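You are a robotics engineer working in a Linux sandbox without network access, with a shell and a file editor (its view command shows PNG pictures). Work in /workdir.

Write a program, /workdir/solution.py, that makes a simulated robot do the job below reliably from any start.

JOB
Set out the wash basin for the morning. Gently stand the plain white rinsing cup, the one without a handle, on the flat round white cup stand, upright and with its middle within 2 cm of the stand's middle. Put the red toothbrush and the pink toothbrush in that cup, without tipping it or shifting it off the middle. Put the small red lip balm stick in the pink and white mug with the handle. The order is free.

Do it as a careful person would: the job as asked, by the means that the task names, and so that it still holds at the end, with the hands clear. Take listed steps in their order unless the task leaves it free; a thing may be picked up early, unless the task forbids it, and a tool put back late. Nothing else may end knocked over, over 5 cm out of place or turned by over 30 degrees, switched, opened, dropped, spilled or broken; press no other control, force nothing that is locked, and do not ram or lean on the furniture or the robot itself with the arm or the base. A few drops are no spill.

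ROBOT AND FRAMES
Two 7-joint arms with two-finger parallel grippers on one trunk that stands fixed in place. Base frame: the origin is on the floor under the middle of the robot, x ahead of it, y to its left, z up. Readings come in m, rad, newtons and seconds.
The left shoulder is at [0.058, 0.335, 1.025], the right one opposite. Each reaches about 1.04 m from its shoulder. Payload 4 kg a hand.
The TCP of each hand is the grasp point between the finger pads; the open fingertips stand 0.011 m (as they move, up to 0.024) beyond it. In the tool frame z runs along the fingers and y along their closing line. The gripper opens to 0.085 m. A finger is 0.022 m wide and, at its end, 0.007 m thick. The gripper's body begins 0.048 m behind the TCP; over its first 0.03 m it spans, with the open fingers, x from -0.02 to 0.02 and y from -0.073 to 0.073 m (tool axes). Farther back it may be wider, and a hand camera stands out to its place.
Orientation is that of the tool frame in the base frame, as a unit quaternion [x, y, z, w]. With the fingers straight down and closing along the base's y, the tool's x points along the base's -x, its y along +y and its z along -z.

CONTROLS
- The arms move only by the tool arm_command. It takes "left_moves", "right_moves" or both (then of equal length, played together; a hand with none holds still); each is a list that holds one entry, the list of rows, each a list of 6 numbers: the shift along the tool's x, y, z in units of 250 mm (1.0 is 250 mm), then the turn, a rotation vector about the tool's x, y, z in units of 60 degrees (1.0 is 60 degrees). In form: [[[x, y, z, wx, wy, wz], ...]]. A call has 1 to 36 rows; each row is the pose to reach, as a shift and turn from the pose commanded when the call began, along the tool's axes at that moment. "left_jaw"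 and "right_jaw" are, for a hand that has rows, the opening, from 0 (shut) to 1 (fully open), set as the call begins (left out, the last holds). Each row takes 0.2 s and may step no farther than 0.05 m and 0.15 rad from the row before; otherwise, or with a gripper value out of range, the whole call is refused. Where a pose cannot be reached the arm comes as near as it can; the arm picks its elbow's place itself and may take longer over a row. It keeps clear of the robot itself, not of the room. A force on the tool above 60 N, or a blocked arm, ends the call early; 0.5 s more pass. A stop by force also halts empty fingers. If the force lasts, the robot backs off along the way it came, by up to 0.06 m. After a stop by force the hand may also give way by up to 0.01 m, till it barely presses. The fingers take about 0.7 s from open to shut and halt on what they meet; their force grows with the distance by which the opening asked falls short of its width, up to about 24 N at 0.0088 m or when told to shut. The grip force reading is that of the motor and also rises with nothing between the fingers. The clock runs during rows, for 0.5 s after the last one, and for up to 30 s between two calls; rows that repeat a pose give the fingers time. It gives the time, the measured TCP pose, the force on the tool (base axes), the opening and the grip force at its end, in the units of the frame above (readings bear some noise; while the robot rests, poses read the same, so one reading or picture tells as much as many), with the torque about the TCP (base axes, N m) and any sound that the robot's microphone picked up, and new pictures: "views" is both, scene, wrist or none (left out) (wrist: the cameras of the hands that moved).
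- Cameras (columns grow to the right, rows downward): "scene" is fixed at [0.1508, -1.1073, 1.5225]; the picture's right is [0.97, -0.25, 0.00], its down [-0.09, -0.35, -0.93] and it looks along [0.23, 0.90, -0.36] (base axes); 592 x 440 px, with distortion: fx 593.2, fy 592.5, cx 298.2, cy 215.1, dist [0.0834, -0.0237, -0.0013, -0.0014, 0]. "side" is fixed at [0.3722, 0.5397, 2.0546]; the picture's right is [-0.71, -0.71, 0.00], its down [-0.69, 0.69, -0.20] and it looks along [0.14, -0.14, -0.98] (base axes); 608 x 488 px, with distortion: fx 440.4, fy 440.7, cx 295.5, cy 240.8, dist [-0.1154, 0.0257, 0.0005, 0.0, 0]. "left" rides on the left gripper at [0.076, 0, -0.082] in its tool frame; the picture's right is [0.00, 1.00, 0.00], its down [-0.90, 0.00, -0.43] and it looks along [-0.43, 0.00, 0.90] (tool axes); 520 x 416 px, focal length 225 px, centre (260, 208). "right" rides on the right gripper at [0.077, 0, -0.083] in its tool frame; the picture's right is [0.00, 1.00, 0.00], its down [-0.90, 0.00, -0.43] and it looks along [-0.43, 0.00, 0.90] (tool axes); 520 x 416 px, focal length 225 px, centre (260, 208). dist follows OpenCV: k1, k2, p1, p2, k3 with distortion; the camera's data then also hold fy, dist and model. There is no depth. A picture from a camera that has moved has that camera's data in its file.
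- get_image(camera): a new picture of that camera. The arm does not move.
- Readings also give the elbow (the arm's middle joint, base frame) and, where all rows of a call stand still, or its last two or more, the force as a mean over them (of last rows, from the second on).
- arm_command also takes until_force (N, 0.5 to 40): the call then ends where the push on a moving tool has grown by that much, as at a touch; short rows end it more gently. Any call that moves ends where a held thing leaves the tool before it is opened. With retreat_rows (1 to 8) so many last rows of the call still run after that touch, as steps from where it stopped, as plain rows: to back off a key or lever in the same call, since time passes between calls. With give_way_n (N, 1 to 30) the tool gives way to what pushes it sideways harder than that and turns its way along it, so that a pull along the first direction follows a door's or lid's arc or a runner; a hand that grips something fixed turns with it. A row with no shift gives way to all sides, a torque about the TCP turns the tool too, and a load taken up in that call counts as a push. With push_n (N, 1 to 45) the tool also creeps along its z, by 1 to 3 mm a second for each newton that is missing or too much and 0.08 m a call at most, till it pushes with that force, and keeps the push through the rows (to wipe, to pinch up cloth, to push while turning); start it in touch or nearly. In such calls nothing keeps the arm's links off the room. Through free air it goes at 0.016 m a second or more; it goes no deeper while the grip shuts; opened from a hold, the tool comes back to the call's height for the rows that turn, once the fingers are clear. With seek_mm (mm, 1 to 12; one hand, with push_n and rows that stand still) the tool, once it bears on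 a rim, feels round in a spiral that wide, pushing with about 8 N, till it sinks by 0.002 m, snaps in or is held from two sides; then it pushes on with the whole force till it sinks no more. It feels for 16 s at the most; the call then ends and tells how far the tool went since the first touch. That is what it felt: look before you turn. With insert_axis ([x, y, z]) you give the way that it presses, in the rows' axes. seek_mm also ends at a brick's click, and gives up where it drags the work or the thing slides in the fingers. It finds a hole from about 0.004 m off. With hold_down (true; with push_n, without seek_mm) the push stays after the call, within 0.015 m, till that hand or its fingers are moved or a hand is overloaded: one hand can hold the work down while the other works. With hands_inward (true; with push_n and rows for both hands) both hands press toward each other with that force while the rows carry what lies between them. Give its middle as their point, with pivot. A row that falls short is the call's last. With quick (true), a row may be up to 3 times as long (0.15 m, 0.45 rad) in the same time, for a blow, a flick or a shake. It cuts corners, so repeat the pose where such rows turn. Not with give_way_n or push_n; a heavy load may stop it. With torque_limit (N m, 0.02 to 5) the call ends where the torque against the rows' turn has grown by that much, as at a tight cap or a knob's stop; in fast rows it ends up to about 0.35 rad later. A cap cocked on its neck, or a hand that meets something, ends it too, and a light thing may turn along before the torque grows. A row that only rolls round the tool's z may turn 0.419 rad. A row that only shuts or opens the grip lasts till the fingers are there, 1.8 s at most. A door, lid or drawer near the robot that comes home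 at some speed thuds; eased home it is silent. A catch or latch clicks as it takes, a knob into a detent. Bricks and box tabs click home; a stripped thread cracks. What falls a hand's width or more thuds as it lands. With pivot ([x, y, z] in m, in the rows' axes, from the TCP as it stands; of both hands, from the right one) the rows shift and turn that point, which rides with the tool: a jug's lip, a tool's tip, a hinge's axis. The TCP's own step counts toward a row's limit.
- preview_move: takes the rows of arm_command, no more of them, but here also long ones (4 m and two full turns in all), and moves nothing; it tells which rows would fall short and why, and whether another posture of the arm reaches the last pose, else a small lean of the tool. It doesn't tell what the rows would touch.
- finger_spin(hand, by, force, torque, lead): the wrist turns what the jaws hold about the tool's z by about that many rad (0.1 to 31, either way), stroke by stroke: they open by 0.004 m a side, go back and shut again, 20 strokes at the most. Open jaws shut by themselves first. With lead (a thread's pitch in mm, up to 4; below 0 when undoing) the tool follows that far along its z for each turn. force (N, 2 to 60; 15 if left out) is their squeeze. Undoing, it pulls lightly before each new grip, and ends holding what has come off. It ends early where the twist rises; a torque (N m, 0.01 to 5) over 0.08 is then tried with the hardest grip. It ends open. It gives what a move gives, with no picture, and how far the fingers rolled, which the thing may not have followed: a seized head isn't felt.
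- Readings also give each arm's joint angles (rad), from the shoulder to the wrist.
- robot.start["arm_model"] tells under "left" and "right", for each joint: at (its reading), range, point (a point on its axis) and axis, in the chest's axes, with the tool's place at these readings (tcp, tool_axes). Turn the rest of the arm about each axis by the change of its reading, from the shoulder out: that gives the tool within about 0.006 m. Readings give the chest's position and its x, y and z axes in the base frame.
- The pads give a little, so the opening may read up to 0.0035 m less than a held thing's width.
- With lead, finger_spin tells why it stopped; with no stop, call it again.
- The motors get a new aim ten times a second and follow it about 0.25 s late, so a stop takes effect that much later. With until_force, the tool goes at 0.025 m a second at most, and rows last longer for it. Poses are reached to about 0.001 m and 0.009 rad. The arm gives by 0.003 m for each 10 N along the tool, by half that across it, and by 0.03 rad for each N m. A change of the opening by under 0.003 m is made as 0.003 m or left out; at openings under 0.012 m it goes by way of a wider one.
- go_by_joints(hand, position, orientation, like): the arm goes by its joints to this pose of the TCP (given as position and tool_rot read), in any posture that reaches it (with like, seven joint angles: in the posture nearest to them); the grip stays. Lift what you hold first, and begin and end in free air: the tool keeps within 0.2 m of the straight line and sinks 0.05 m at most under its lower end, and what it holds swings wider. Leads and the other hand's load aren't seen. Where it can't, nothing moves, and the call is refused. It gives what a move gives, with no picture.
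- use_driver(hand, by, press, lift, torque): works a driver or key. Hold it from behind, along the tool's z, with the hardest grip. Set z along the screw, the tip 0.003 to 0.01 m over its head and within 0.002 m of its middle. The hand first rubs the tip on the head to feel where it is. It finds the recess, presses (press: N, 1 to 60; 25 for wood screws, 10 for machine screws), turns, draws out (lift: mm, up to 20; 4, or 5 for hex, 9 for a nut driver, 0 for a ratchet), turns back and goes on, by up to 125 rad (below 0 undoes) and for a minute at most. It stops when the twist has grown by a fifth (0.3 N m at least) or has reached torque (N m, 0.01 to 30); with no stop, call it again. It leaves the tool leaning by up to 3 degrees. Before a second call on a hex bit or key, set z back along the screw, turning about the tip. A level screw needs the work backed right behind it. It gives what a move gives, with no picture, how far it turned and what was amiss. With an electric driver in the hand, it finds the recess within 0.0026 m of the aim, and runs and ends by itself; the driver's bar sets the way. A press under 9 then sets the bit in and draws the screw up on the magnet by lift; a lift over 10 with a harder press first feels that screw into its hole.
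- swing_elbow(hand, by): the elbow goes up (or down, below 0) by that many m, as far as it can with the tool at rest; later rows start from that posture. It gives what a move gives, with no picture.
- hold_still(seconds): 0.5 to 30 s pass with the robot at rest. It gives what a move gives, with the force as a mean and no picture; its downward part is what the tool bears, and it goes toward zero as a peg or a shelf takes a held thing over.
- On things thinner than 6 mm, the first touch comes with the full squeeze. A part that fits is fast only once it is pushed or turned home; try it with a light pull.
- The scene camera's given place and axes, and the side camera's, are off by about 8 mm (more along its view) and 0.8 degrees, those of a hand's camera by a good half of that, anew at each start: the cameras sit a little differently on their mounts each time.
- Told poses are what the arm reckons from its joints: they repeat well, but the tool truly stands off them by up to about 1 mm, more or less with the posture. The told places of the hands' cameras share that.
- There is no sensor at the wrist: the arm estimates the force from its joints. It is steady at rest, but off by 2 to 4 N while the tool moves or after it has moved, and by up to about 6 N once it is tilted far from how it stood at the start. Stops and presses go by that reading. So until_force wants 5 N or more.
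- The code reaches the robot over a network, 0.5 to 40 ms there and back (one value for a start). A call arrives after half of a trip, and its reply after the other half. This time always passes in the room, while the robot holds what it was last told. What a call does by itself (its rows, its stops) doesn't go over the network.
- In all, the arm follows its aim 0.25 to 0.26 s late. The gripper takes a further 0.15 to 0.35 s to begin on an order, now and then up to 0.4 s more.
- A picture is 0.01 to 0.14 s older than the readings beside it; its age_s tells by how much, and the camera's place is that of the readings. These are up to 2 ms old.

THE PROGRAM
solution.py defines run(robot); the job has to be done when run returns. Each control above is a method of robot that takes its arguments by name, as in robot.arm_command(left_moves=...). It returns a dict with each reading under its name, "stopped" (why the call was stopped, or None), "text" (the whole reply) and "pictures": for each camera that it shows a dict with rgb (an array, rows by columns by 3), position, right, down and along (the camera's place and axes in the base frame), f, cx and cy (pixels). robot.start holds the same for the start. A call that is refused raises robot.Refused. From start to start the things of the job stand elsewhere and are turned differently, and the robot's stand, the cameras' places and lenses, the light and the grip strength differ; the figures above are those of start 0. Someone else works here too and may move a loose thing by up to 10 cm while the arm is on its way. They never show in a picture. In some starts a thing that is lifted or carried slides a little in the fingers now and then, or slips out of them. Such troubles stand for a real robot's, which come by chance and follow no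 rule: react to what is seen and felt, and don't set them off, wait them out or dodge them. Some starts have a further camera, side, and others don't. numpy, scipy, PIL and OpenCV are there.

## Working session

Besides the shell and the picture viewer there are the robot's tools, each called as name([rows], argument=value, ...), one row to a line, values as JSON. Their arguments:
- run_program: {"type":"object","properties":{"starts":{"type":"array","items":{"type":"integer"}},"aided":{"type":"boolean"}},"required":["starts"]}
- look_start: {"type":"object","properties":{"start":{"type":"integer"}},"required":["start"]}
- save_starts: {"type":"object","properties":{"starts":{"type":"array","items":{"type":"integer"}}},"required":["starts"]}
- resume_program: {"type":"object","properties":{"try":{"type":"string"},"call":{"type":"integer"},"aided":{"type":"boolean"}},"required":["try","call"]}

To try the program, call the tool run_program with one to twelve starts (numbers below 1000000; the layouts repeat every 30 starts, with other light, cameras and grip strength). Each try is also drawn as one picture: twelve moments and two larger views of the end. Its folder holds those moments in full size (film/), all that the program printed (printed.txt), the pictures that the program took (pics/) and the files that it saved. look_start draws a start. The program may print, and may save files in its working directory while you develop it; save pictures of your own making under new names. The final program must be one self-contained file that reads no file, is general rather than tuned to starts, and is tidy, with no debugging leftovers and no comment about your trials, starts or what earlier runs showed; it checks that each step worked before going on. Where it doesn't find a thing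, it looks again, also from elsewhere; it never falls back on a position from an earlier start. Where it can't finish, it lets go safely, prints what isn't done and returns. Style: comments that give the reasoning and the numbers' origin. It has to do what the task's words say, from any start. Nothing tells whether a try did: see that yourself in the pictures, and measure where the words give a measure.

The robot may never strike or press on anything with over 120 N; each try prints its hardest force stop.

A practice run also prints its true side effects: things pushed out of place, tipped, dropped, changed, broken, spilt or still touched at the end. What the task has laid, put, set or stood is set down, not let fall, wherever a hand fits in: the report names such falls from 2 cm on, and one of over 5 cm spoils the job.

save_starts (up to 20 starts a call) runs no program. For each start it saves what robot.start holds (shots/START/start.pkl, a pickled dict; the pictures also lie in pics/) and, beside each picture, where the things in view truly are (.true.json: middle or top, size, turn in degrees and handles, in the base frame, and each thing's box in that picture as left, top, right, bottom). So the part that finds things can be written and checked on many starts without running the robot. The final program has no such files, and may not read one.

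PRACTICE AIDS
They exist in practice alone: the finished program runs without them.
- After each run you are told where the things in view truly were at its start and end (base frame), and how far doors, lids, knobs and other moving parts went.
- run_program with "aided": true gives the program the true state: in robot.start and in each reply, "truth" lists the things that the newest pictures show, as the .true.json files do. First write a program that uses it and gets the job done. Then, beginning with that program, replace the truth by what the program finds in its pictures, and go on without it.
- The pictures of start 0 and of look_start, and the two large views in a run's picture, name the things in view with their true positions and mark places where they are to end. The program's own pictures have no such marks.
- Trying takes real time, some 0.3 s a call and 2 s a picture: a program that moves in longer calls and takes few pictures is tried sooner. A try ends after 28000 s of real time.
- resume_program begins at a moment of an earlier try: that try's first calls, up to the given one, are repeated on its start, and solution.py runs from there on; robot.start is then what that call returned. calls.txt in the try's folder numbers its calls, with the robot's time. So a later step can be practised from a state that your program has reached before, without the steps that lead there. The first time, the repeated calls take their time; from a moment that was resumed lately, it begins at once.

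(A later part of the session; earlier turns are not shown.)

run_program(starts=[92,93,96,97,100,102,104,105,106,107,109,110], aided=true)

```text
start 92: the program ran to its end; ended at 215 s after 123 calls; force stops 0; side effects: none; picture: runs/010_start92/film.png
truly, at the start (base frame, m): rinsing cup middle [0.99, 0.134, 0.833], turned -45.0 degrees; cup stand middle [0.838, 0.137, 0.796], turned 35.0 degrees; toothbrush middle [0.973, 0.23, 0.885], turned 55.0 degrees; toothbrush middle [0.966, 0.323, 0.875], turned -45.0 degrees; lip balm stick middle [0.457, 0.795, 0.824], turned 79.0 degrees; gargling mug middle [0.359, 0.599, 0.82], turned -143.0 degrees
truly, at the end (base frame, m): rinsing cup middle [0.848, 0.143, 0.845], turned -46.0 degrees; cup stand middle [0.838, 0.137, 0.796], turned 35.0 degrees; toothbrush middle [0.874, 0.134, 0.882], turned 69.0 degrees; toothbrush middle [0.837, 0.118, 0.883], turned -66.0 degrees; lip balm stick middle [0.368, 0.605, 0.828], turned 104.0 degrees; gargling mug middle [0.359, 0.599, 0.82], turned -143.0 degrees; hand towel middle [0.879, 0.002, 1.028], its own corners [[0.897, 0.061, 0.791], [0.828, -0.043, 0.771], [0.834, -0.05, 0.836], [0.933, 0.037, 0.842]], 5% lying open; toothbrush middle [0.989, 0.303, 0.875], turned 15.0 degrees; white toothbrush stand middle [0.97, 0.232, 0.812], turned -35.0 degrees; toothpaste tube middle [1.02, 0.217, 0.867], turned -55.0 degrees; clear toothbrush stand middle [0.978, 0.316, 0.82], turned -45.0 degrees; toothbrush middle [1.089, 0.244, 0.885], turned -5.0 degrees; basin tap middle [1.03, 0.429, 0.917], turned to -0.0 degrees (shut 0.0, open 28.0); tall toothbrush stand middle [1.089, 0.247, 0.825], turned -45.0 degrees; scalp brush middle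 [1.142, 0.344, 0.968], turned -45.0 degrees; drain knob middle [0.839, 0.627, 0.878], slid to -0.0 (shut 0.0, open 0.024)
truly, parts that move: basin tap turns from 0 (shut) to 28 (open) degrees: -0 at the start, -0 to -0 on the way, -0 at the end; drain knob slides from 0 (shut) to 24 (open) mm: -0 at the start, -0 to -0 on the way, -0 at the end; pop-up plug slides from 0 (shut) to 12 (open) mm: 12 at the start, 12 to 12 on the way, 12 at the end; mirror heater switch turns from -10 (shut) to 10 (open) degrees: -10 at the start, -10 to -10 on the way, -10 at the end; mirror light switch turns from -10 (shut) to 10 (open) degrees: -10 at the start, -10 to -10 on the way, -10 at the end; washer power button slides from 0 (shut) to 3 (open) mm: -0 at the start, -0 to -0 on the way, -0 at the end
real s 560 cpu s 28

start 93: the program ran to its end; ended at 214 s after 121 calls; force stops 0; side effects: none; picture: runs/010_start93/film.png
truly, at the start (base frame, m): rinsing cup middle [0.908, 0.125, 0.833], turned -132.0 degrees; cup stand middle [0.765, 0.137, 0.796], turned 53.0 degrees; toothbrush middle [0.902, 0.23, 0.885], turned 55.0 degrees; toothbrush middle [0.895, 0.323, 0.875], turned -45.0 degrees; lip balm stick middle [0.452, 0.779, 0.824], turned -105.0 degrees; gargling mug middle [0.324, 0.632, 0.82], turned -33.0 degrees; mirror heater switch middle [0.583, 0.765, 1.179], turned to -10.0 degrees (shut -10.0, open 10.0); mirror light switch middle [0.583, 0.765, 1.214], turned to -10.0 degrees (shut -10.0, open 10.0); hand towel middle [0.809, 0.002, 1.028], its own corners [[0.826, 0.062, 0.791], [0.757, -0.043, 0.771], [0.763, -0.049, 0.836], [0.862, 0.037, 0.842]], 5% lying open
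truly, at the end (base frame, m): rinsing cup middle [0.77, 0.145, 0.845], turned -128.0 degrees; cup stand middle [0.765, 0.137, 0.796], turned 53.0 degrees; toothbrush middle [0.795, 0.134, 0.882], turned 67.0 degrees; toothbrush middle [0.78, 0.165, 0.884], turned -38.0 degrees; lip balm stick middle [0.314, 0.638, 0.828], turned -65.0 degrees; gargling mug middle [0.324, 0.632, 0.82], turned -33.0 degrees; hand towel middle [0.809, 0.002, 1.028], its own corners [[0.826, 0.062, 0.791], [0.757, -0.043, 0.771], [0.763, -0.049, 0.836], [0.862, 0.037, 0.842]], 5% lying open; toothbrush middle [0.918, 0.303, 0.875], turned 17.0 degrees; white toothbrush stand middle [0.899, 0.232, 0.812], turned -35.0 degrees; toothpaste tube middle [0.95, 0.217, 0.867], turned -55.0 degrees; clear toothbrush stand middle [0.907, 0.316, 0.82], turned -45.0 degrees; toothbrush middle [1.018, 0.244, 0.885], turned -5.0 degrees; basin tap middle [0.959, 0.429, 0.917], turned to -0.0 degrees (shut 0.0, open 28.0); tall toothbrush stand middle [1.018, 0.248, 0.825], turned -45.0 degrees; scalp brush middle [1.071, 0.344, 0.968], turned -45.0 degrees; drain knob middle [0.768, 0.628, 0.878], slid to -0.0 (shut 0.0, open 0.024)
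truly, parts that move: mirror heater switch turns from -10 (shut) to 10 (open) degrees: -10 at the start, -10 to -10 on the way, -10 at the end; mirror light switch turns from -10 (shut) to 10 (open) degrees: -10 at the start, -10 to -10 on the way, -10 at the end; drain knob slides from 0 (shut) to 24 (open) mm: -0 at the start, -0 to -0 on the way, -0 at the end; basin tap turns from 0 (shut) to 28 (open) degrees: -0 at the start, -0 to -0 on the way, -0 at the end; pop-up plug slides from 0 (shut) to 12 (open) mm: 12 at the start, 12 to 12 on the way, 12 at the end; washer power button slides from 0 (shut) to 3 (open) mm: -0 at the start, -0 to -0 on the way, -0 at the end; washer start button slides from 0 (shut) to 3 (open) mm: -0 at the start, -0 to -0 on the way, -0 at the end
real s 550 cpu s 30

start 96: the program ran to its end; ended at 244 s after 136 calls; force stops 0; side effects: none; picture: runs/010_start96/film.png
truly, at the start (base frame, m): rinsing cup middle [0.874, 0.218, 0.833], turned -39.0 degrees; cup stand middle [0.779, 0.173, 0.796], turned -45.0 degrees; toothbrush middle [0.902, 0.301, 0.885], turned 55.0 degrees; toothbrush middle [0.896, 0.393, 0.875], turned -45.0 degrees; lip balm stick middle [0.324, 0.788, 0.824], turned 7.0 degrees; gargling mug middle [0.379, 0.857, 0.82], turned -63.0 degrees; rolled hand towel middle [0.616, -0.657, 0.875], turned -41.0 degrees
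truly, at the end (base frame, m): rinsing cup middle [0.784, 0.166, 0.845], turned -40.0 degrees; cup stand middle [0.779, 0.173, 0.796], turned -45.0 degrees; toothbrush middle [0.81, 0.169, 0.885], turned 52.0 degrees; toothbrush middle [0.775, 0.137, 0.883], turned -16.0 degrees; lip balm stick middle [0.373, 0.867, 0.828], turned 7.0 degrees; gargling mug middle [0.379, 0.857, 0.82], turned -63.0 degrees; soap bar middle [0.543, 0.826, 0.802], turned -25.0 degrees; mirror heater switch middle [0.583, 0.835, 1.179], turned to -10.0 degrees (shut -10.0, open 10.0); mirror light switch middle [0.583, 0.835, 1.214], turned to -10.0 degrees (shut -10.0, open 10.0); washer lint filter middle [0.122, 0.981, 0.999], turned -45.0 degrees; drain knob middle [0.769, 0.698, 0.878], slid to -0.0 (shut 0.0, open 0.024); rolled hand towel middle [0.616, -0.657, 0.875], turned -41.0 degrees; tissue box middle [-0.022, 0.872, 1.038], turned -31.0 degrees; flat tray middle [-0.025, 0.876, 1.043], turned -31.0 degrees
truly, parts that move: basin tap turns from 0 (shut) to 28 (open) degrees: -0 at the start, -0 to -0 on the way, -0 at the end; drain knob slides from 0 (shut) to 24 (open) mm: -0 at the start, -0 to -0 on the way, -0 at the end; pop-up plug slides from 0 (shut) to 12 (open) mm: 12 at the start, 12 to 12 on the way, 12 at the end; mirror heater switch turns from -10 (shut) to 10 (open) degrees: -10 at the start, -10 to -10 on the way, -10 at the end; mirror light switch turns from -10 (shut) to 10 (open) degrees: -10 at the start, -10 to -10 on the way, -10 at the end; washer power button slides from 0 (shut) to 3 (open) mm: -0 at the start, -0 to -0 on the way, -0 at the end; washer start button slides from 0 (shut) to 3 (open) mm: -0 at the start, -0 to -0 on the way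, -0 at the end
** #57 MOVED white (7.0 2.0 1.0) yaw 0.0 tilt 6 busy pink toothbrush
Setback with the pink toothbrush: the pink toothbrush is no longer where it was
real s 603 cpu s 34

start 97: the program ran to its end; ended at 208 s after 116 calls; force stops 0; side effects: none; picture: runs/010_start97/film.png
truly, at the start (base frame, m): rinsing cup middle [0.932, 0.116, 0.833], turned -137.0 degrees; cup stand middle [0.779, 0.102, 0.796], turned -45.0 degrees; toothbrush middle [0.902, 0.23, 0.885], turned 55.0 degrees; toothbrush middle [0.895, 0.323, 0.875], turned -45.0 degrees; lip balm stick middle [0.384, 0.697, 0.824], turned -125.0 degrees; gargling mug middle [0.302, 0.732, 0.82], turned -68.0 degrees; mirror heater switch middle [0.583, 0.765, 1.179], turned to -10.0 degrees (shut -10.0, open 10.0); mirror light switch middle [0.583, 0.765, 1.214], turned to -10.0 degrees (shut -10.0, open 10.0); hand towel middle [0.809, 0.002, 1.028], its own corners [[0.826, 0.062, 0.791], [0.757, -0.043, 0.771], [0.763, -0.049, 0.836], [0.862, 0.037, 0.842]], 5% lying open
truly, at the end (base frame, m): rinsing cup middle [0.784, 0.096, 0.845], turned -136.0 degrees; cup stand middle [0.779, 0.103, 0.796], turned -45.0 degrees; toothbrush middle [0.811, 0.093, 0.882], turned 83.0 degrees; toothbrush middle [0.803, 0.111, 0.88], turned 57.0 degrees; lip balm stick middle [0.297, 0.745, 0.828], turned -110.0 degrees; gargling mug middle [0.302, 0.732, 0.82], turned -68.0 degrees; hand towel middle [0.808, 0.002, 1.028], its own corners [[0.826, 0.062, 0.791], [0.757, -0.043, 0.771], [0.762, -0.05, 0.837], [0.86, 0.037, 0.841]], 5% lying open; toothbrush middle [0.918, 0.303, 0.875], turned 15.0 degrees; white toothbrush stand middle [0.899, 0.232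, 0.812], turned -35.0 degrees; toothpaste tube middle [0.95, 0.217, 0.867], turned -55.0 degrees; clear toothbrush stand middle [0.907, 0.316, 0.82], turned -45.0 degrees; toothbrush middle [1.018, 0.244, 0.885], turned -5.0 degrees; basin tap middle [0.959, 0.429, 0.917], turned to -0.0 degrees (shut 0.0, open 28.0); tall toothbrush stand middle [1.018, 0.248, 0.825], turned -45.0 degrees; scalp brush middle [1.071, 0.344, 0.968], turned -45.0 degrees; drain knob middle [0.768, 0.628, 0.878], slid to -0.0 (shut 0.0, open 0.024)
truly, parts that move: mirror heater switch turns from -10 (shut) to 10 (open) degrees: -10 at the start, -10 to -10 on the way, -10 at the end; mirror light switch turns from -10 (shut) to 10 (open) degrees: -10 at the start, -10 to -10 on the way, -10 at the end; basin tap turns from 0 (shut) to 28 (open) degrees: -0 at the start, -0 to -0 on the way, -0 at the end; drain knob slides from 0 (shut) to 24 (open) mm: -0 at the start, -0 to -0 on the way, -0 at the end; right vanity door turns from 0 (shut) to 86 (open) degrees: 0 at the start, 0 to 0 on the way, 0 at the end; pop-up plug slides from 0 (shut) to 12 (open) mm: 12 at the start, 12 to 12 on the way, 12 at the end; washer power button slides from 0 (shut) to 3 (open) mm: -0 at the start, -0 to -0 on the way, -0 at the end; washer start button slides from 0 (shut) to 3 (open) mm: -0 at the start, -0 to -0 on the way, -0 at the end
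real s 561 cpu s 29

start 100: the program ran to its end; ended at 205 s after 116 calls; force stops 0; side effects: none; picture: runs/010_start100/film.png
truly, at the start (base frame, m): rinsing cup middle [0.695, -0.605, 0.833], turned -90.0 degrees; cup stand middle [0.603, -0.505, 0.796], turned 179.0 degrees; toothbrush middle [0.75, -0.526, 0.885], turned 10.0 degrees; toothbrush middle [0.811, -0.455, 0.875], turned -90.0 degrees; lip balm stick middle [0.853, 0.2, 0.824], turned 140.0 degrees; gargling mug middle [0.749, 0.263, 0.82], turned 7.0 degrees; hand towel middle [0.523, -0.621, 1.028], its own corners [[0.577, -0.591, 0.791], [0.455, -0.616, 0.771], [0.455, -0.625, 0.836], [0.586, -0.633, 0.842]], 5% lying open; mirror heater switch middle [0.903, 0.078, 1.179], turned to -10.0 degrees (shut -10.0, open 10.0); mirror light switch middle [0.903, 0.078, 1.214], turned to -10.0 degrees (shut -10.0, open 10.0); soap bar middle [0.868, 0.1, 0.802], turned -70.0 degrees
truly, at the end (base frame, m): rinsing cup middle [0.592, -0.503, 0.845], turned -92.0 degrees; cup stand middle [0.603, -0.505, 0.796], turned 179.0 degrees; toothbrush middle [0.613, -0.516, 0.884], turned -29.0 degrees; toothbrush middle [0.579, -0.514, 0.883], turned -90.0 degrees; lip balm stick middle [0.734, 0.26, 0.828], turned 143.0 degrees; gargling mug middle [0.749, 0.263, 0.82], turned 7.0 degrees; washer power button middle [0.324, 0.442, 0.98], slid to -0.0 (shut 0.0, open 0.003); tissue box middle [0.501, 0.532, 1.038], turned -76.0 degrees; flat tray middle [0.502, 0.537, 1.043], turned -76.0 degrees; hand towel middle [0.523, -0.621, 1.028], its own corners [[0.577, -0.591, 0.791], [0.455, -0.616, 0.771], [0.455, -0.625, 0.836], [0.586, -0.633, 0.842]], 5% lying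 open; washer start button middle [0.324, 0.502, 0.98], slid to -0.0 (shut 0.0, open 0.003); washer course button middle [0.34, 0.557, 0.993], slid to -0.0 (shut 0.0, open 0.003); toothbrush middle [0.813, -0.485, 0.875], turned -30.0 degrees; white toothbrush stand middle [0.75, -0.522, 0.812], turned -80.0 degrees; washer dry button middle [0.311, 0.557, 0.968], slid to -0.0 (shut 0.0, open 0.003); toothpaste tube middle [0.775, -0.568, 0.867], turned -100.0 degrees
truly, parts that move: mirror heater switch turns from -10 (shut) to 10 (open) degrees: -10 at the start, -10 to -10 on the way, -10 at the end; mirror light switch turns from -10 (shut) to 10 (open) degrees: -10 at the start, -10 to -10 on the way, -10 at the end; washer power button slides from 0 (shut) to 3 (open) mm: -0 at the start, -0 to -0 on the way, -0 at the end; washer start button slides from 0 (shut) to 3 (open) mm: -0 at the start, -0 to -0 on the way, -0 at the end; washer course button slides from 0 (shut) to 3 (open) mm: -0 at the start, -0 to -0 on the way, -0 at the end; washer dry button slides from 0 (shut) to 3 (open) mm: -0 at the start, -0 to -0 on the way, -0 at the end; basin tap turns from 0 (shut) to 28 (open) degrees: -0 at the start, -0 to -0 on the way, -0 at the end; drain knob slides from 0 (shut) to 24 (open) mm: -0 at the start, -0 to -0 on the way, -0 at the end
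real s 586 cpu s 31

start 102: the program ran to its end; ended at 233 s after 131 calls; force stops 0; side effects: none; picture: runs/010_start102/film.png
truly, at the start (base frame, m): rinsing cup middle [0.919, 0.134, 0.833], turned -45.0 degrees; cup stand middle [0.779, 0.102, 0.796], turned -45.0 degrees; toothbrush middle [0.902, 0.23, 0.885], turned 55.0 degrees; toothbrush middle [0.896, 0.323, 0.875], turned -45.0 degrees; lip balm stick middle [0.299, 0.783, 0.824], turned 125.0 degrees; gargling mug middle [0.291, 0.656, 0.82], turned -121.0 degrees; mirror heater switch middle [0.583, 0.764, 1.179], turned to -10.0 degrees (shut -10.0, open 10.0); mirror light switch middle [0.583, 0.764, 1.214], turned to -10.0 degrees (shut -10.0, open 10.0); hand towel middle [0.809, 0.002, 1.028], its own corners [[0.826, 0.061, 0.791], [0.757, -0.043, 0.771], [0.763, -0.05, 0.836], [0.862, 0.037, 0.842]], 5% lying open
truly, at the end (base frame, m): rinsing cup middle [0.785, 0.093, 0.845], turned -46.0 degrees; cup stand middle [0.779, 0.102, 0.796], turned -45.0 degrees; toothbrush middle [0.813, 0.094, 0.882], turned 98.0 degrees; toothbrush middle [0.781, 0.066, 0.884], turned -99.0 degrees; lip balm stick middle [0.297, 0.666, 0.828], turned 146.0 degrees; gargling mug middle [0.291, 0.656, 0.82], turned -120.0 degrees; hand towel middle [0.808, 0.002, 1.028], its own corners [[0.826, 0.061, 0.791], [0.757, -0.043, 0.771], [0.763, -0.05, 0.837], [0.861, 0.037, 0.842]], 5% lying open; toothbrush middle [0.926, 0.304, 0.876], turned 16.0 degrees; white toothbrush stand middle [0.899, 0.232, 0.812], turned -35.0 degrees; toothpaste tube middle [0.95, 0.217, 0.867], turned -55.0 degrees; clear toothbrush stand middle [0.907, 0.316, 0.82], turned -45.0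 degrees; toothbrush middle [1.018, 0.244, 0.885], turned -5.0 degrees; basin tap middle [0.959, 0.429, 0.917], turned to -0.0 degrees (shut 0.0, open 28.0); tall toothbrush stand middle [1.018, 0.247, 0.825], turned -45.0 degrees; scalp brush middle [1.072, 0.344, 0.968], turned -45.0 degrees; drain knob middle [0.769, 0.627, 0.878], slid to -0.0 (shut 0.0, open 0.024)
truly, parts that move: mirror heater switch turns from -10 (shut) to 10 (open) degrees: -10 at the start, -10 to -10 on the way, -10 at the end; mirror light switch turns from -10 (shut) to 10 (open) degrees: -10 at the start, -10 to -10 on the way, -10 at the end; drain knob slides from 0 (shut) to 24 (open) mm: -0 at the start, -0 to -0 on the way, -0 at the end; pop-up plug slides from 0 (shut) to 12 (open) mm: 12 at the start, 12 to 12 on the way, 12 at the end; basin tap turns from 0 (shut) to 28 (open) degrees: -0 at the start, -0 to -0 on the way, -0 at the end; right vanity door turns from 0 (shut) to 86 (open) degrees: 0 at the start, 0 to 0 on the way, 0 at the end; washer power button slides from 0 (shut) to 3 (open) mm: -0 at the start, -0 to -0 on the way, -0 at the end; washer start button slides from 0 (shut) to 3 (open) mm: -0 at the start, -0 to -0 on the way, -0 at the end
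** #65 MOVED white (8.0 1.0 1.0) yaw 1.0 tilt 7 busy pink toothbrush
real s 650 cpu s 34

start 104: the program ran to its end; ended at 286 s after 153 calls; force stops 0; side effects: none; picture: runs/010_start104/film.png
truly, at the start (base frame, m): rinsing cup middle [0.919, 0.205, 0.833], turned -45.0 degrees; cup stand middle [0.768, 0.198, 0.796], turned 55.0 degrees; toothbrush middle [0.902, 0.301, 0.885], turned 55.0 degrees; toothbrush middle [0.895, 0.394, 0.875], turned -45.0 degrees; lip balm stick middle [0.408, 0.91, 0.824], turned -93.0 degrees; gargling mug middle [0.309, 0.841, 0.82], turned 9.0 degrees; mirror heater switch middle [0.583, 0.835, 1.179], turned to -10.0 degrees (shut -10.0, open 10.0); mirror light switch middle [0.583, 0.835, 1.214], turned to -10.0 degrees (shut -10.0, open 10.0); rolled hand towel middle [0.616, -0.657, 0.875], turned -41.0 degrees
truly, at the end (base frame, m): rinsing cup middle [0.772, 0.205, 0.845], turned -47.0 degrees; cup stand middle [0.768, 0.198, 0.796], turned 55.0 degrees; toothbrush middle [0.8, 0.202, 0.882], turned 87.0 degrees; toothbrush middle [0.765, 0.176, 0.883], turned -13.0 degrees; lip balm stick middle [0.297, 0.84, 0.828], turned -63.0 degrees; gargling mug middle [0.309, 0.841, 0.82], turned 9.0 degrees; hand towel middle [0.809, 0.073, 1.028], its own corners [[0.826, 0.132, 0.791], [0.757, 0.028, 0.771], [0.763, 0.021, 0.836], [0.862, 0.108, 0.842]], 5% lying open; toothbrush middle [0.919, 0.371, 0.875], turned 14.0 degrees; white toothbrush stand middle [0.899, 0.303, 0.812], turned -35.0 degrees; toothpaste tube middle [0.95, 0.288, 0.867], turned -55.0 degrees; clear toothbrush stand middle [0.907, 0.387, 0.82], turned -45.0 degrees; toothbrush middle [1.018, 0.315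, 0.885], turned -5.0 degrees; basin tap middle [0.959, 0.5, 0.917], turned to -0.0 degrees (shut 0.0, open 28.0); tall toothbrush stand middle [1.018, 0.319, 0.825], turned -45.0 degrees; rolled hand towel middle [0.616, -0.657, 0.875], turned -41.0 degrees; scalp brush middle [1.071, 0.415, 0.968], turned -45.0 degrees
truly, parts that move: mirror heater switch turns from -10 (shut) to 10 (open) degrees: -10 at the start, -10 to -10 on the way, -10 at the end; mirror light switch turns from -10 (shut) to 10 (open) degrees: -10 at the start, -10 to -10 on the way, -10 at the end; drain knob slides from 0 (shut) to 24 (open) mm: -0 at the start, -0 to -0 on the way, -0 at the end; pop-up plug slides from 0 (shut) to 12 (open) mm: 12 at the start, 12 to 12 on the way, 12 at the end; basin tap turns from 0 (shut) to 28 (open) degrees: -0 at the start, -0 to -0 on the way, -0 at the end; washer power button slides from 0 (shut) to 3 (open) mm: -0 at the start, -0 to -0 on the way, -0 at the end; washer start button slides from 0 (shut) to 3 (open) mm: -0 at the start, -0 to -0 on the way, -0 at the end; washer course button slides from 0 (shut) to 3 (open) mm: -0 at the start, -0 to -0 on the way, -0 at the end
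real s 695 cpu s 38

start 105: the program ran to its end; ended at 233 s after 129 calls; force stops 0; side effects: none; picture: runs/010_start105/film.png
truly, at the start (base frame, m): rinsing cup middle [0.881, 0.137, 0.833], turned -42.0 degrees; cup stand middle [0.779, 0.102, 0.796], turned -45.0 degrees; toothbrush middle [0.902, 0.23, 0.885], turned 55.0 degrees; toothbrush middle [0.896, 0.323, 0.875], turned -45.0 degrees; lip balm stick middle [0.402, 0.899, 0.824], turned -97.0 degrees; gargling mug middle [0.328, 0.685, 0.82], turned -16.0 degrees; mirror heater switch middle [0.583, 0.764, 1.179], turned to -10.0 degrees (shut -10.0, open 10.0); rolled hand towel middle [0.616, -0.728, 0.875], turned -41.0 degrees; mirror light switch middle [0.583, 0.764, 1.214], turned to -10.0 degrees (shut -10.0, open 10.0); hot towel cabinet door middle [0.801, -0.687, 0.993], turned to 0.0 degrees (shut 0.0, open 100.0); rolled hand towel middle [0.661, -0.767, 0.875], turned -41.0 degrees; bamboo tray middle [0.661, -0.767, 0.859], turned -41.0 degrees; hot towel cabinet middle [0.877, -0.608, 0.965], turned -45.0 degrees; rolled hand towel middle [0.706, -0.807, 0.875], turned -41.0 degrees
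truly, at the end (base frame, m): rinsing cup middle [0.788, 0.092, 0.845], turned -38.0 degrees; cup stand middle [0.779, 0.102, 0.796], turned -45.0 degrees; toothbrush middle [0.812, 0.102, 0.884], turned 79.0 degrees; toothbrush middle [0.79, 0.066, 0.883], turned -70.0 degrees; lip balm stick middle [0.319, 0.688, 0.828], turned -67.0 degrees; gargling mug middle [0.328, 0.685, 0.82], turned -16.0 degrees; hand towel middle [0.808, 0.002, 1.028], its own corners [[0.826, 0.061, 0.791], [0.757, -0.043, 0.771], [0.762, -0.05, 0.837], [0.86, 0.037, 0.841]], 5% lying open; toothbrush middle [0.926, 0.304, 0.876], turned 15.0 degrees; white toothbrush stand middle [0.899, 0.232, 0.812], turned -35.0 degrees; toothpaste tube middle [0.95, 0.217, 0.867], turned -55.0 degrees; clear toothbrush stand middle [0.907, 0.316, 0.82], turned -45.0 degrees; rolled hand towel middle [0.616, -0.728, 0.875], turned -41.0 degrees; toothbrush middle [1.018, 0.244, 0.885], turned -5.0 degrees; basin tap middle [0.959, 0.429, 0.917], turned to -0.0 degrees (shut 0.0, open 28.0); hot towel cabinet door middle [0.801, -0.687, 0.993], turned to 0.0 degrees (shut 0.0, open 100.0); rolled hand towel middle [0.661, -0.767, 0.875], turned -41.0 degrees
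truly, parts that move: mirror heater switch turns from -10 (shut) to 10 (open) degrees: -10 at the start, -10 to -10 on the way, -10 at the end; mirror light switch turns from -10 (shut) to 10 (open) degrees: -10 at the start, -10 to -10 on the way, -10 at the end; hot towel cabinet door turns from 0 (shut) to 100 (open) degrees: 0 at the start, 0 to 0 on the way, 0 at the end; drain knob slides from 0 (shut) to 24 (open) mm: -0 at the start, -0 to -0 on the way, -0 at the end; pop-up plug slides from 0 (shut) to 12 (open) mm: 12 at the start, 12 to 12 on the way, 12 at the end; basin tap turns from 0 (shut) to 28 (open) degrees: -0 at the start, -0 to -0 on the way, -0 at the end
** #60 MOVED white (8.0 1.0 1.0) yaw 0.0 tilt 6 busy pink toothbrush
real s 645 cpu s 34

start 106: the program ran to its end; ended at 222 s after 131 calls; force stops 0; side effects: none; picture: runs/010_start106/film.png
truly, at the start (base frame, m): rinsing cup middle [0.919, 0.135, 0.833], turned -45.0 degrees; cup stand middle [0.774, 0.099, 0.796], turned 138.0 degrees; toothbrush middle [0.902, 0.23, 0.885], turned 55.0 degrees; toothbrush middle [0.895, 0.323, 0.875], turned -45.0 degrees; lip balm stick middle [0.442, 0.772, 0.824], turned -51.0 degrees; gargling mug middle [0.269, 0.712, 0.82], turned 64.0 degrees; mirror heater switch middle [0.583, 0.765, 1.179], turned to -10.0 degrees (shut -10.0, open 10.0); mirror light switch middle [0.583, 0.765, 1.214], turned to -10.0 degrees (shut -10.0, open 10.0); rolled hand towel middle [0.616, -0.728, 0.875], turned -41.0 degrees
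truly, at the end (base frame, m): rinsing cup middle [0.767, 0.113, 0.845], turned -45.0 degrees; cup stand middle [0.774, 0.099, 0.796], turned 138.0 degrees; toothbrush middle [0.793, 0.104, 0.882], turned 65.0 degrees; toothbrush middle [0.78, 0.132, 0.884], turned -45.0 degrees; lip balm stick middle [0.26, 0.702, 0.828], turned -11.0 degrees; gargling mug middle [0.269, 0.712, 0.82], turned 64.0 degrees; hand towel middle [0.808, 0.002, 1.028], its own corners [[0.826, 0.062, 0.791], [0.757, -0.043, 0.771], [0.763, -0.05, 0.837], [0.861, 0.038, 0.842]], 5% lying open; toothbrush middle [0.918, 0.303, 0.875], turned 14.0 degrees; white toothbrush stand middle [0.899, 0.232, 0.812], turned -35.0 degrees; toothpaste tube middle [0.95, 0.217, 0.867], turned -55.0 degrees; clear toothbrush stand middle [0.907, 0.316, 0.82], turned -45.0 degrees; toothbrush middle [1.018, 0.244, 0.885], turned -5.0 degrees; basin tap middle [0.959, 0.429, 0.917], turned to -0.0 degrees (shut 0.0, open 28.0); tall toothbrush stand middle [1.018, 0.248, 0.825], turned -45.0 degrees; scalp brush middle [1.071, 0.344, 0.968], turned -45.0 degrees; rolled hand towel middle [0.616, -0.728, 0.875], turned -41.0 degrees
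truly, parts that move: mirror heater switch turns from -10 (shut) to 10 (open) degrees: -10 at the start, -10 to -10 on the way, -10 at the end; mirror light switch turns from -10 (shut) to 10 (open) degrees: -10 at the start, -10 to -10 on the way, -10 at the end; drain knob slides from 0 (shut) to 24 (open) mm: -0 at the start, -0 to -0 on the way, -0 at the end; basin tap turns from 0 (shut) to 28 (open) degrees: -0 at the start, -0 to -0 on the way, -0 at the end; pop-up plug slides from 0 (shut) to 12 (open) mm: 12 at the start, 12 to 12 on the way, 12 at the end; right vanity door turns from 0 (shut) to 86 (open) degrees: 0 at the start, 0 to 0 on the way, 0 at the end; washer power button slides from 0 (shut) to 3 (open) mm: -0 at the start, -0 to -0 on the way, -0 at the end; washer start button slides from 0 (shut) to 3 (open) mm: -0 at the start, -0 to -0 on the way, -0 at the end
k toothbrush
** #79 MOVED red toothbrush (-225.0 -143.0 -3.0) yaw 70.0 tilt 31 busy pink toothbrush
** #79 MOVED red toothbrush (225.0 143.0 3.0) yaw -70.0 tilt 0 busy pink toothbrush
** #82 MOVED red toothbrush (-225.0 -140.0 -3.0) yaw 70.0 tilt 31 busy pink toothbrush
** #82 MOVED red toothbrush (225.0 140.0 3.0) yaw -70.0 tilt 0 busy pink toothbrush
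** #87 MOVED red toothbrush (-225.0 -140.0 -3.0) yaw 70.0 tilt 31 busy pink toothbrush
** #87 MOVED red toothbrush (225.0 140.0 3.0) yaw -70.0 tilt 0 busy pink toothbrush
** #89 MOVED red toothbrush (-225.0 -140.0 -3.0) yaw 70.0 tilt 31 busy None
** #89 MOVED red toothbrush (225.0 140.0 3.0) yaw -70.0 tilt 0 busy None
** #91 MOVED red toothbrush (-225.0 -140.0 -3.0) yaw 70.0 tilt 31 busy None
** #91 MOVED red toothbrush (225.0 140.0 3.0) yaw -70.0 tilt 0 busy None
** #96 MOVED red toothbrush (-225.0 -140.0 -3.0) yaw 70.0 tilt 31 busy None
real s 591 cpu s 34

start 107: the program ran to its end; ended at 257 s after 142 calls; force stops 0; side effects: none; picture: runs/010_start107/film.png
truly, at the start (base frame, m): rinsing cup middle [0.919, 0.135, 0.833], turned -45.0 degrees; cup stand middle [0.77, 0.119, 0.796], turned -24.0 degrees; toothbrush middle [0.902, 0.23, 0.885], turned 55.0 degrees; toothbrush middle [0.895, 0.323, 0.875], turned -45.0 degrees; lip balm stick middle [0.444, 0.779, 0.824], turned -170.0 degrees; gargling mug middle [0.326, 0.743, 0.82], turned -81.0 degrees; mirror heater switch middle [0.583, 0.765, 1.179], turned to -10.0 degrees (shut -10.0, open 10.0); mirror light switch middle [0.583, 0.765, 1.214], turned to -10.0 degrees (shut -10.0, open 10.0); soap bar middle [0.543, 0.755, 0.802], turned -25.0 degrees; hand towel middle [0.809, 0.002, 1.028], its own corners [[0.826, 0.062, 0.791], [0.757, -0.043, 0.771], [0.763, -0.049, 0.836], [0.862, 0.037, 0.842]], 5% lying open
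truly, at the end (base frame, m): rinsing cup middle [0.778, 0.117, 0.845], turned -47.0 degrees; cup stand middle [0.77, 0.119, 0.796], turned -24.0 degrees; toothbrush middle [0.805, 0.109, 0.882], turned 66.0 degrees; toothbrush middle [0.758, 0.1, 0.877], turned -52.0 degrees; lip balm stick middle [0.325, 0.757, 0.828], turned -140.0 degrees; gargling mug middle [0.326, 0.743, 0.82], turned -81.0 degrees; hand towel middle [0.809, 0.002, 1.028], its own corners [[0.826, 0.062, 0.791], [0.757, -0.043, 0.771], [0.763, -0.049, 0.836], [0.862, 0.037, 0.842]], 5% lying open; toothbrush middle [0.918, 0.303, 0.875], turned 15.0 degrees; white toothbrush stand middle [0.899, 0.232, 0.812], turned -35.0 degrees; toothpaste tube middle [0.95, 0.217, 0.867], turned -55.0 degrees; clear toothbrush stand middle [0.907, 0.316, 0.82], turned -45.0 degrees; toothbrush middle [1.018, 0.244, 0.885], turned -5.0 degrees; basin tap middle [0.959, 0.429, 0.917], turned to -0.0 degrees (shut 0.0, open 28.0); tall toothbrush stand middle [1.018, 0.248, 0.825], turned -45.0 degrees; scalp brush middle [1.071, 0.344, 0.968], turned -45.0 degrees; drain knob middle [0.768, 0.628, 0.878], slid to -0.0 (shut 0.0, open 0.024)
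truly, parts that move: mirror heater switch turns from -10 (shut) to 10 (open) degrees: -10 at the start, -10 to -10 on the way, -10 at the end; mirror light switch turns from -10 (shut) to 10 (open) degrees: -10 at the start, -10 to -10 on the way, -10 at the end; drain knob slides from 0 (shut) to 24 (open) mm: -0 at the start, -0 to -0 on the way, -0 at the end; pop-up plug slides from 0 (shut) to 12 (open) mm: 12 at the start, 12 to 12 on the way, 12 at the end; basin tap turns from 0 (shut) to 28 (open) degrees: -0 at the start, -0 to -0 on the way, -0 at the end; right vanity door turns from 0 (shut) to 86 (open) degrees: 0 at the start, 0 to 0 on the way, 0 at the end
Setback with the pink toothbrush: the pink toothbrush is no longer where it was
real s 654 cpu s 38

start 109: the program ran to its end; ended at 247 s after 135 calls; force stops 0; side effects: none; picture: runs/010_start109/film.png
truly, at the start (base frame, m): rinsing cup middle [0.919, 0.205, 0.833], turned -45.0 degrees; cup stand middle [0.766, 0.195, 0.796], turned 32.0 degrees; toothbrush middle [0.902, 0.301, 0.885], turned 55.0 degrees; toothbrush middle [0.896, 0.393, 0.875], turned -45.0 degrees; lip balm stick middle [0.449, 0.897, 0.824], turned 113.0 degrees; gargling mug middle [0.305, 0.73, 0.82], turned 17.0 degrees; hand towel middle [0.809, 0.073, 1.028], its own corners [[0.826, 0.132, 0.791], [0.757, 0.028, 0.771], [0.763, 0.021, 0.836], [0.862, 0.108, 0.842]], 5% lying open
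truly, at the end (base frame, m): rinsing cup middle [0.774, 0.199, 0.845], turned -46.0 degrees; cup stand middle [0.766, 0.195, 0.796], turned 32.0 degrees; toothbrush middle [0.801, 0.195, 0.882], turned 84.0 degrees; toothbrush middle [0.761, 0.172, 0.883], turned -24.0 degrees; lip balm stick middle [0.293, 0.726, 0.828], turned 173.0 degrees; gargling mug middle [0.305, 0.73, 0.82], turned 17.0 degrees; hand towel middle [0.809, 0.073, 1.028], its own corners [[0.826, 0.132, 0.791], [0.757, 0.028, 0.771], [0.763, 0.021, 0.836], [0.862, 0.108, 0.842]], 5% lying open; toothbrush middle [0.918, 0.373, 0.875], turned 15.0 degrees; white toothbrush stand middle [0.899, 0.303, 0.812], turned -35.0 degrees; toothpaste tube middle [0.95, 0.288, 0.867], turned -55.0 degrees; clear toothbrush stand middle [0.907, 0.387, 0.82], turned -45.0 degrees; toothbrush middle [1.018, 0.315, 0.885], turned -5.0 degrees; basin tap middle [0.959, 0.499, 0.917], turned to -0.0 degrees (shut 0.0, open 28.0); tall toothbrush stand middle [1.018, 0.318, 0.825], turned -45.0 degrees; scalp brush middle [1.072, 0.415, 0.968], turned -45.0 degrees; drain knob middle [0.769, 0.698, 0.878], slid to -0.0 (shut 0.0, open 0.024)
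truly, parts that move: mirror heater switch turns from -10 (shut) to 10 (open) degrees: -10 at the start, -10 to -10 on the way, -10 at the end; mirror light switch turns from -10 (shut) to 10 (open) degrees: -10 at the start, -10 to -10 on the way, -10 at the end; drain knob slides from 0 (shut) to 24 (open) mm: -0 at the start, -0 to -0 on the way, -0 at the end; basin tap turns from 0 (shut) to 28 (open) degrees: -0 at the start, -0 to -0 on the way, -0 at the end; pop-up plug slides from 0 (shut) to 12 (open) mm: 12 at the start, 12 to 12 on the way, 12 at the end; washer power button slides from 0 (shut) to 3 (open) mm: -0 at the start, -0 to -0 on the way, -0 at the end
real s 663 cpu s 27

start 110: the program ran to its end; ended at 235 s after 129 calls; force stops 0; side effects: none; picture: runs/010_start110/film.png
truly, at the start (base frame, m): rinsing cup middle [0.795, -0.505, 0.833], turned -90.0 degrees; cup stand middle [0.671, -0.413, 0.796], turned 159.0 degrees; toothbrush middle [0.851, -0.425, 0.885], turned 10.0 degrees; toothbrush middle [0.911, -0.355, 0.875], turned -90.0 degrees; lip balm stick middle [0.871, 0.42, 0.824], turned -3.0 degrees; gargling mug middle [0.988, 0.311, 0.82], turned -176.0 degrees; hand towel middle [0.623, -0.52, 1.028], its own corners [[0.677, -0.491, 0.791], [0.555, -0.516, 0.771], [0.555, -0.525, 0.836], [0.686, -0.533, 0.842]], 5% lying open
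truly, at the end (base frame, m): rinsing cup middle [0.661, -0.41, 0.845], turned -85.0 degrees; cup stand middle [0.671, -0.413, 0.796], turned 159.0 degrees; toothbrush middle [0.677, -0.433, 0.882], turned 30.0 degrees; toothbrush middle [0.68, -0.398, 0.884], turned -63.0 degrees; lip balm stick middle [1.001, 0.311, 0.828], turned -38.0 degrees; gargling mug middle [0.988, 0.311, 0.82], turned -176.0 degrees; hand towel middle [0.623, -0.52, 1.028], its own corners [[0.677, -0.491, 0.791], [0.555, -0.516, 0.771], [0.555, -0.525, 0.836], [0.686, -0.533, 0.842]], 5% lying open; toothbrush middle [0.91, -0.39, 0.875], turned -31.0 degrees; white toothbrush stand middle [0.85, -0.422, 0.812], turned -80.0 degrees; toothpaste tube middle [0.875, -0.468, 0.867], turned -100.0 degrees; clear toothbrush stand middle [0.915, -0.368, 0.82], turned -90.0 degrees; tissue box middle [0.601, 0.632, 1.038], turned -76.0 degrees; toothbrush middle [0.942, -0.497, 0.885], turned -50.0 degrees; flat tray middle [0.601, 0.637, 1.043], turned -76.0 degrees; basin tap middle [1.031, -0.325, 0.917], turned to -0.0 degrees (shut 0.0, open 28.0); tall toothbrush stand middle [0.945, -0.495, 0.825], turned -90.0 degrees
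truly, parts that move: basin tap turns from 0 (shut) to 28 (open) degrees: -0 at the start, -0 to -0 on the way, -0 at the end; drain knob slides from 0 (shut) to 24 (open) mm: -0 at the start, -0 to -0 on the way, -0 at the end; mirror heater switch turns from -10 (shut) to 10 (open) degrees: -10 at the start, -10 to -10 on the way, -10 at the end; mirror light switch turns from -10 (shut) to 10 (open) degrees: -10 at the start, -10 to -10 on the way, -10 at the end; pop-up plug slides from 0 (shut) to 12 (open) mm: 12 at the start, 12 to 12 on the way, 12 at the end; face lotion flip cap turns from 0 (shut) to 150 (open) degrees: -0 at the start, -0 to -0 on the way, -0 at the end; left mirror door turns from 0 (shut) to 100 (open) degrees: 12.6 at the start, 12.6 to 12.6 on the way, 12.6 at the end
** #76 MOVED white (-3.0 -5.0 0.0) yaw 0.0 tilt 4 busy pink toothbrush
real s 583 cpu s 35
```

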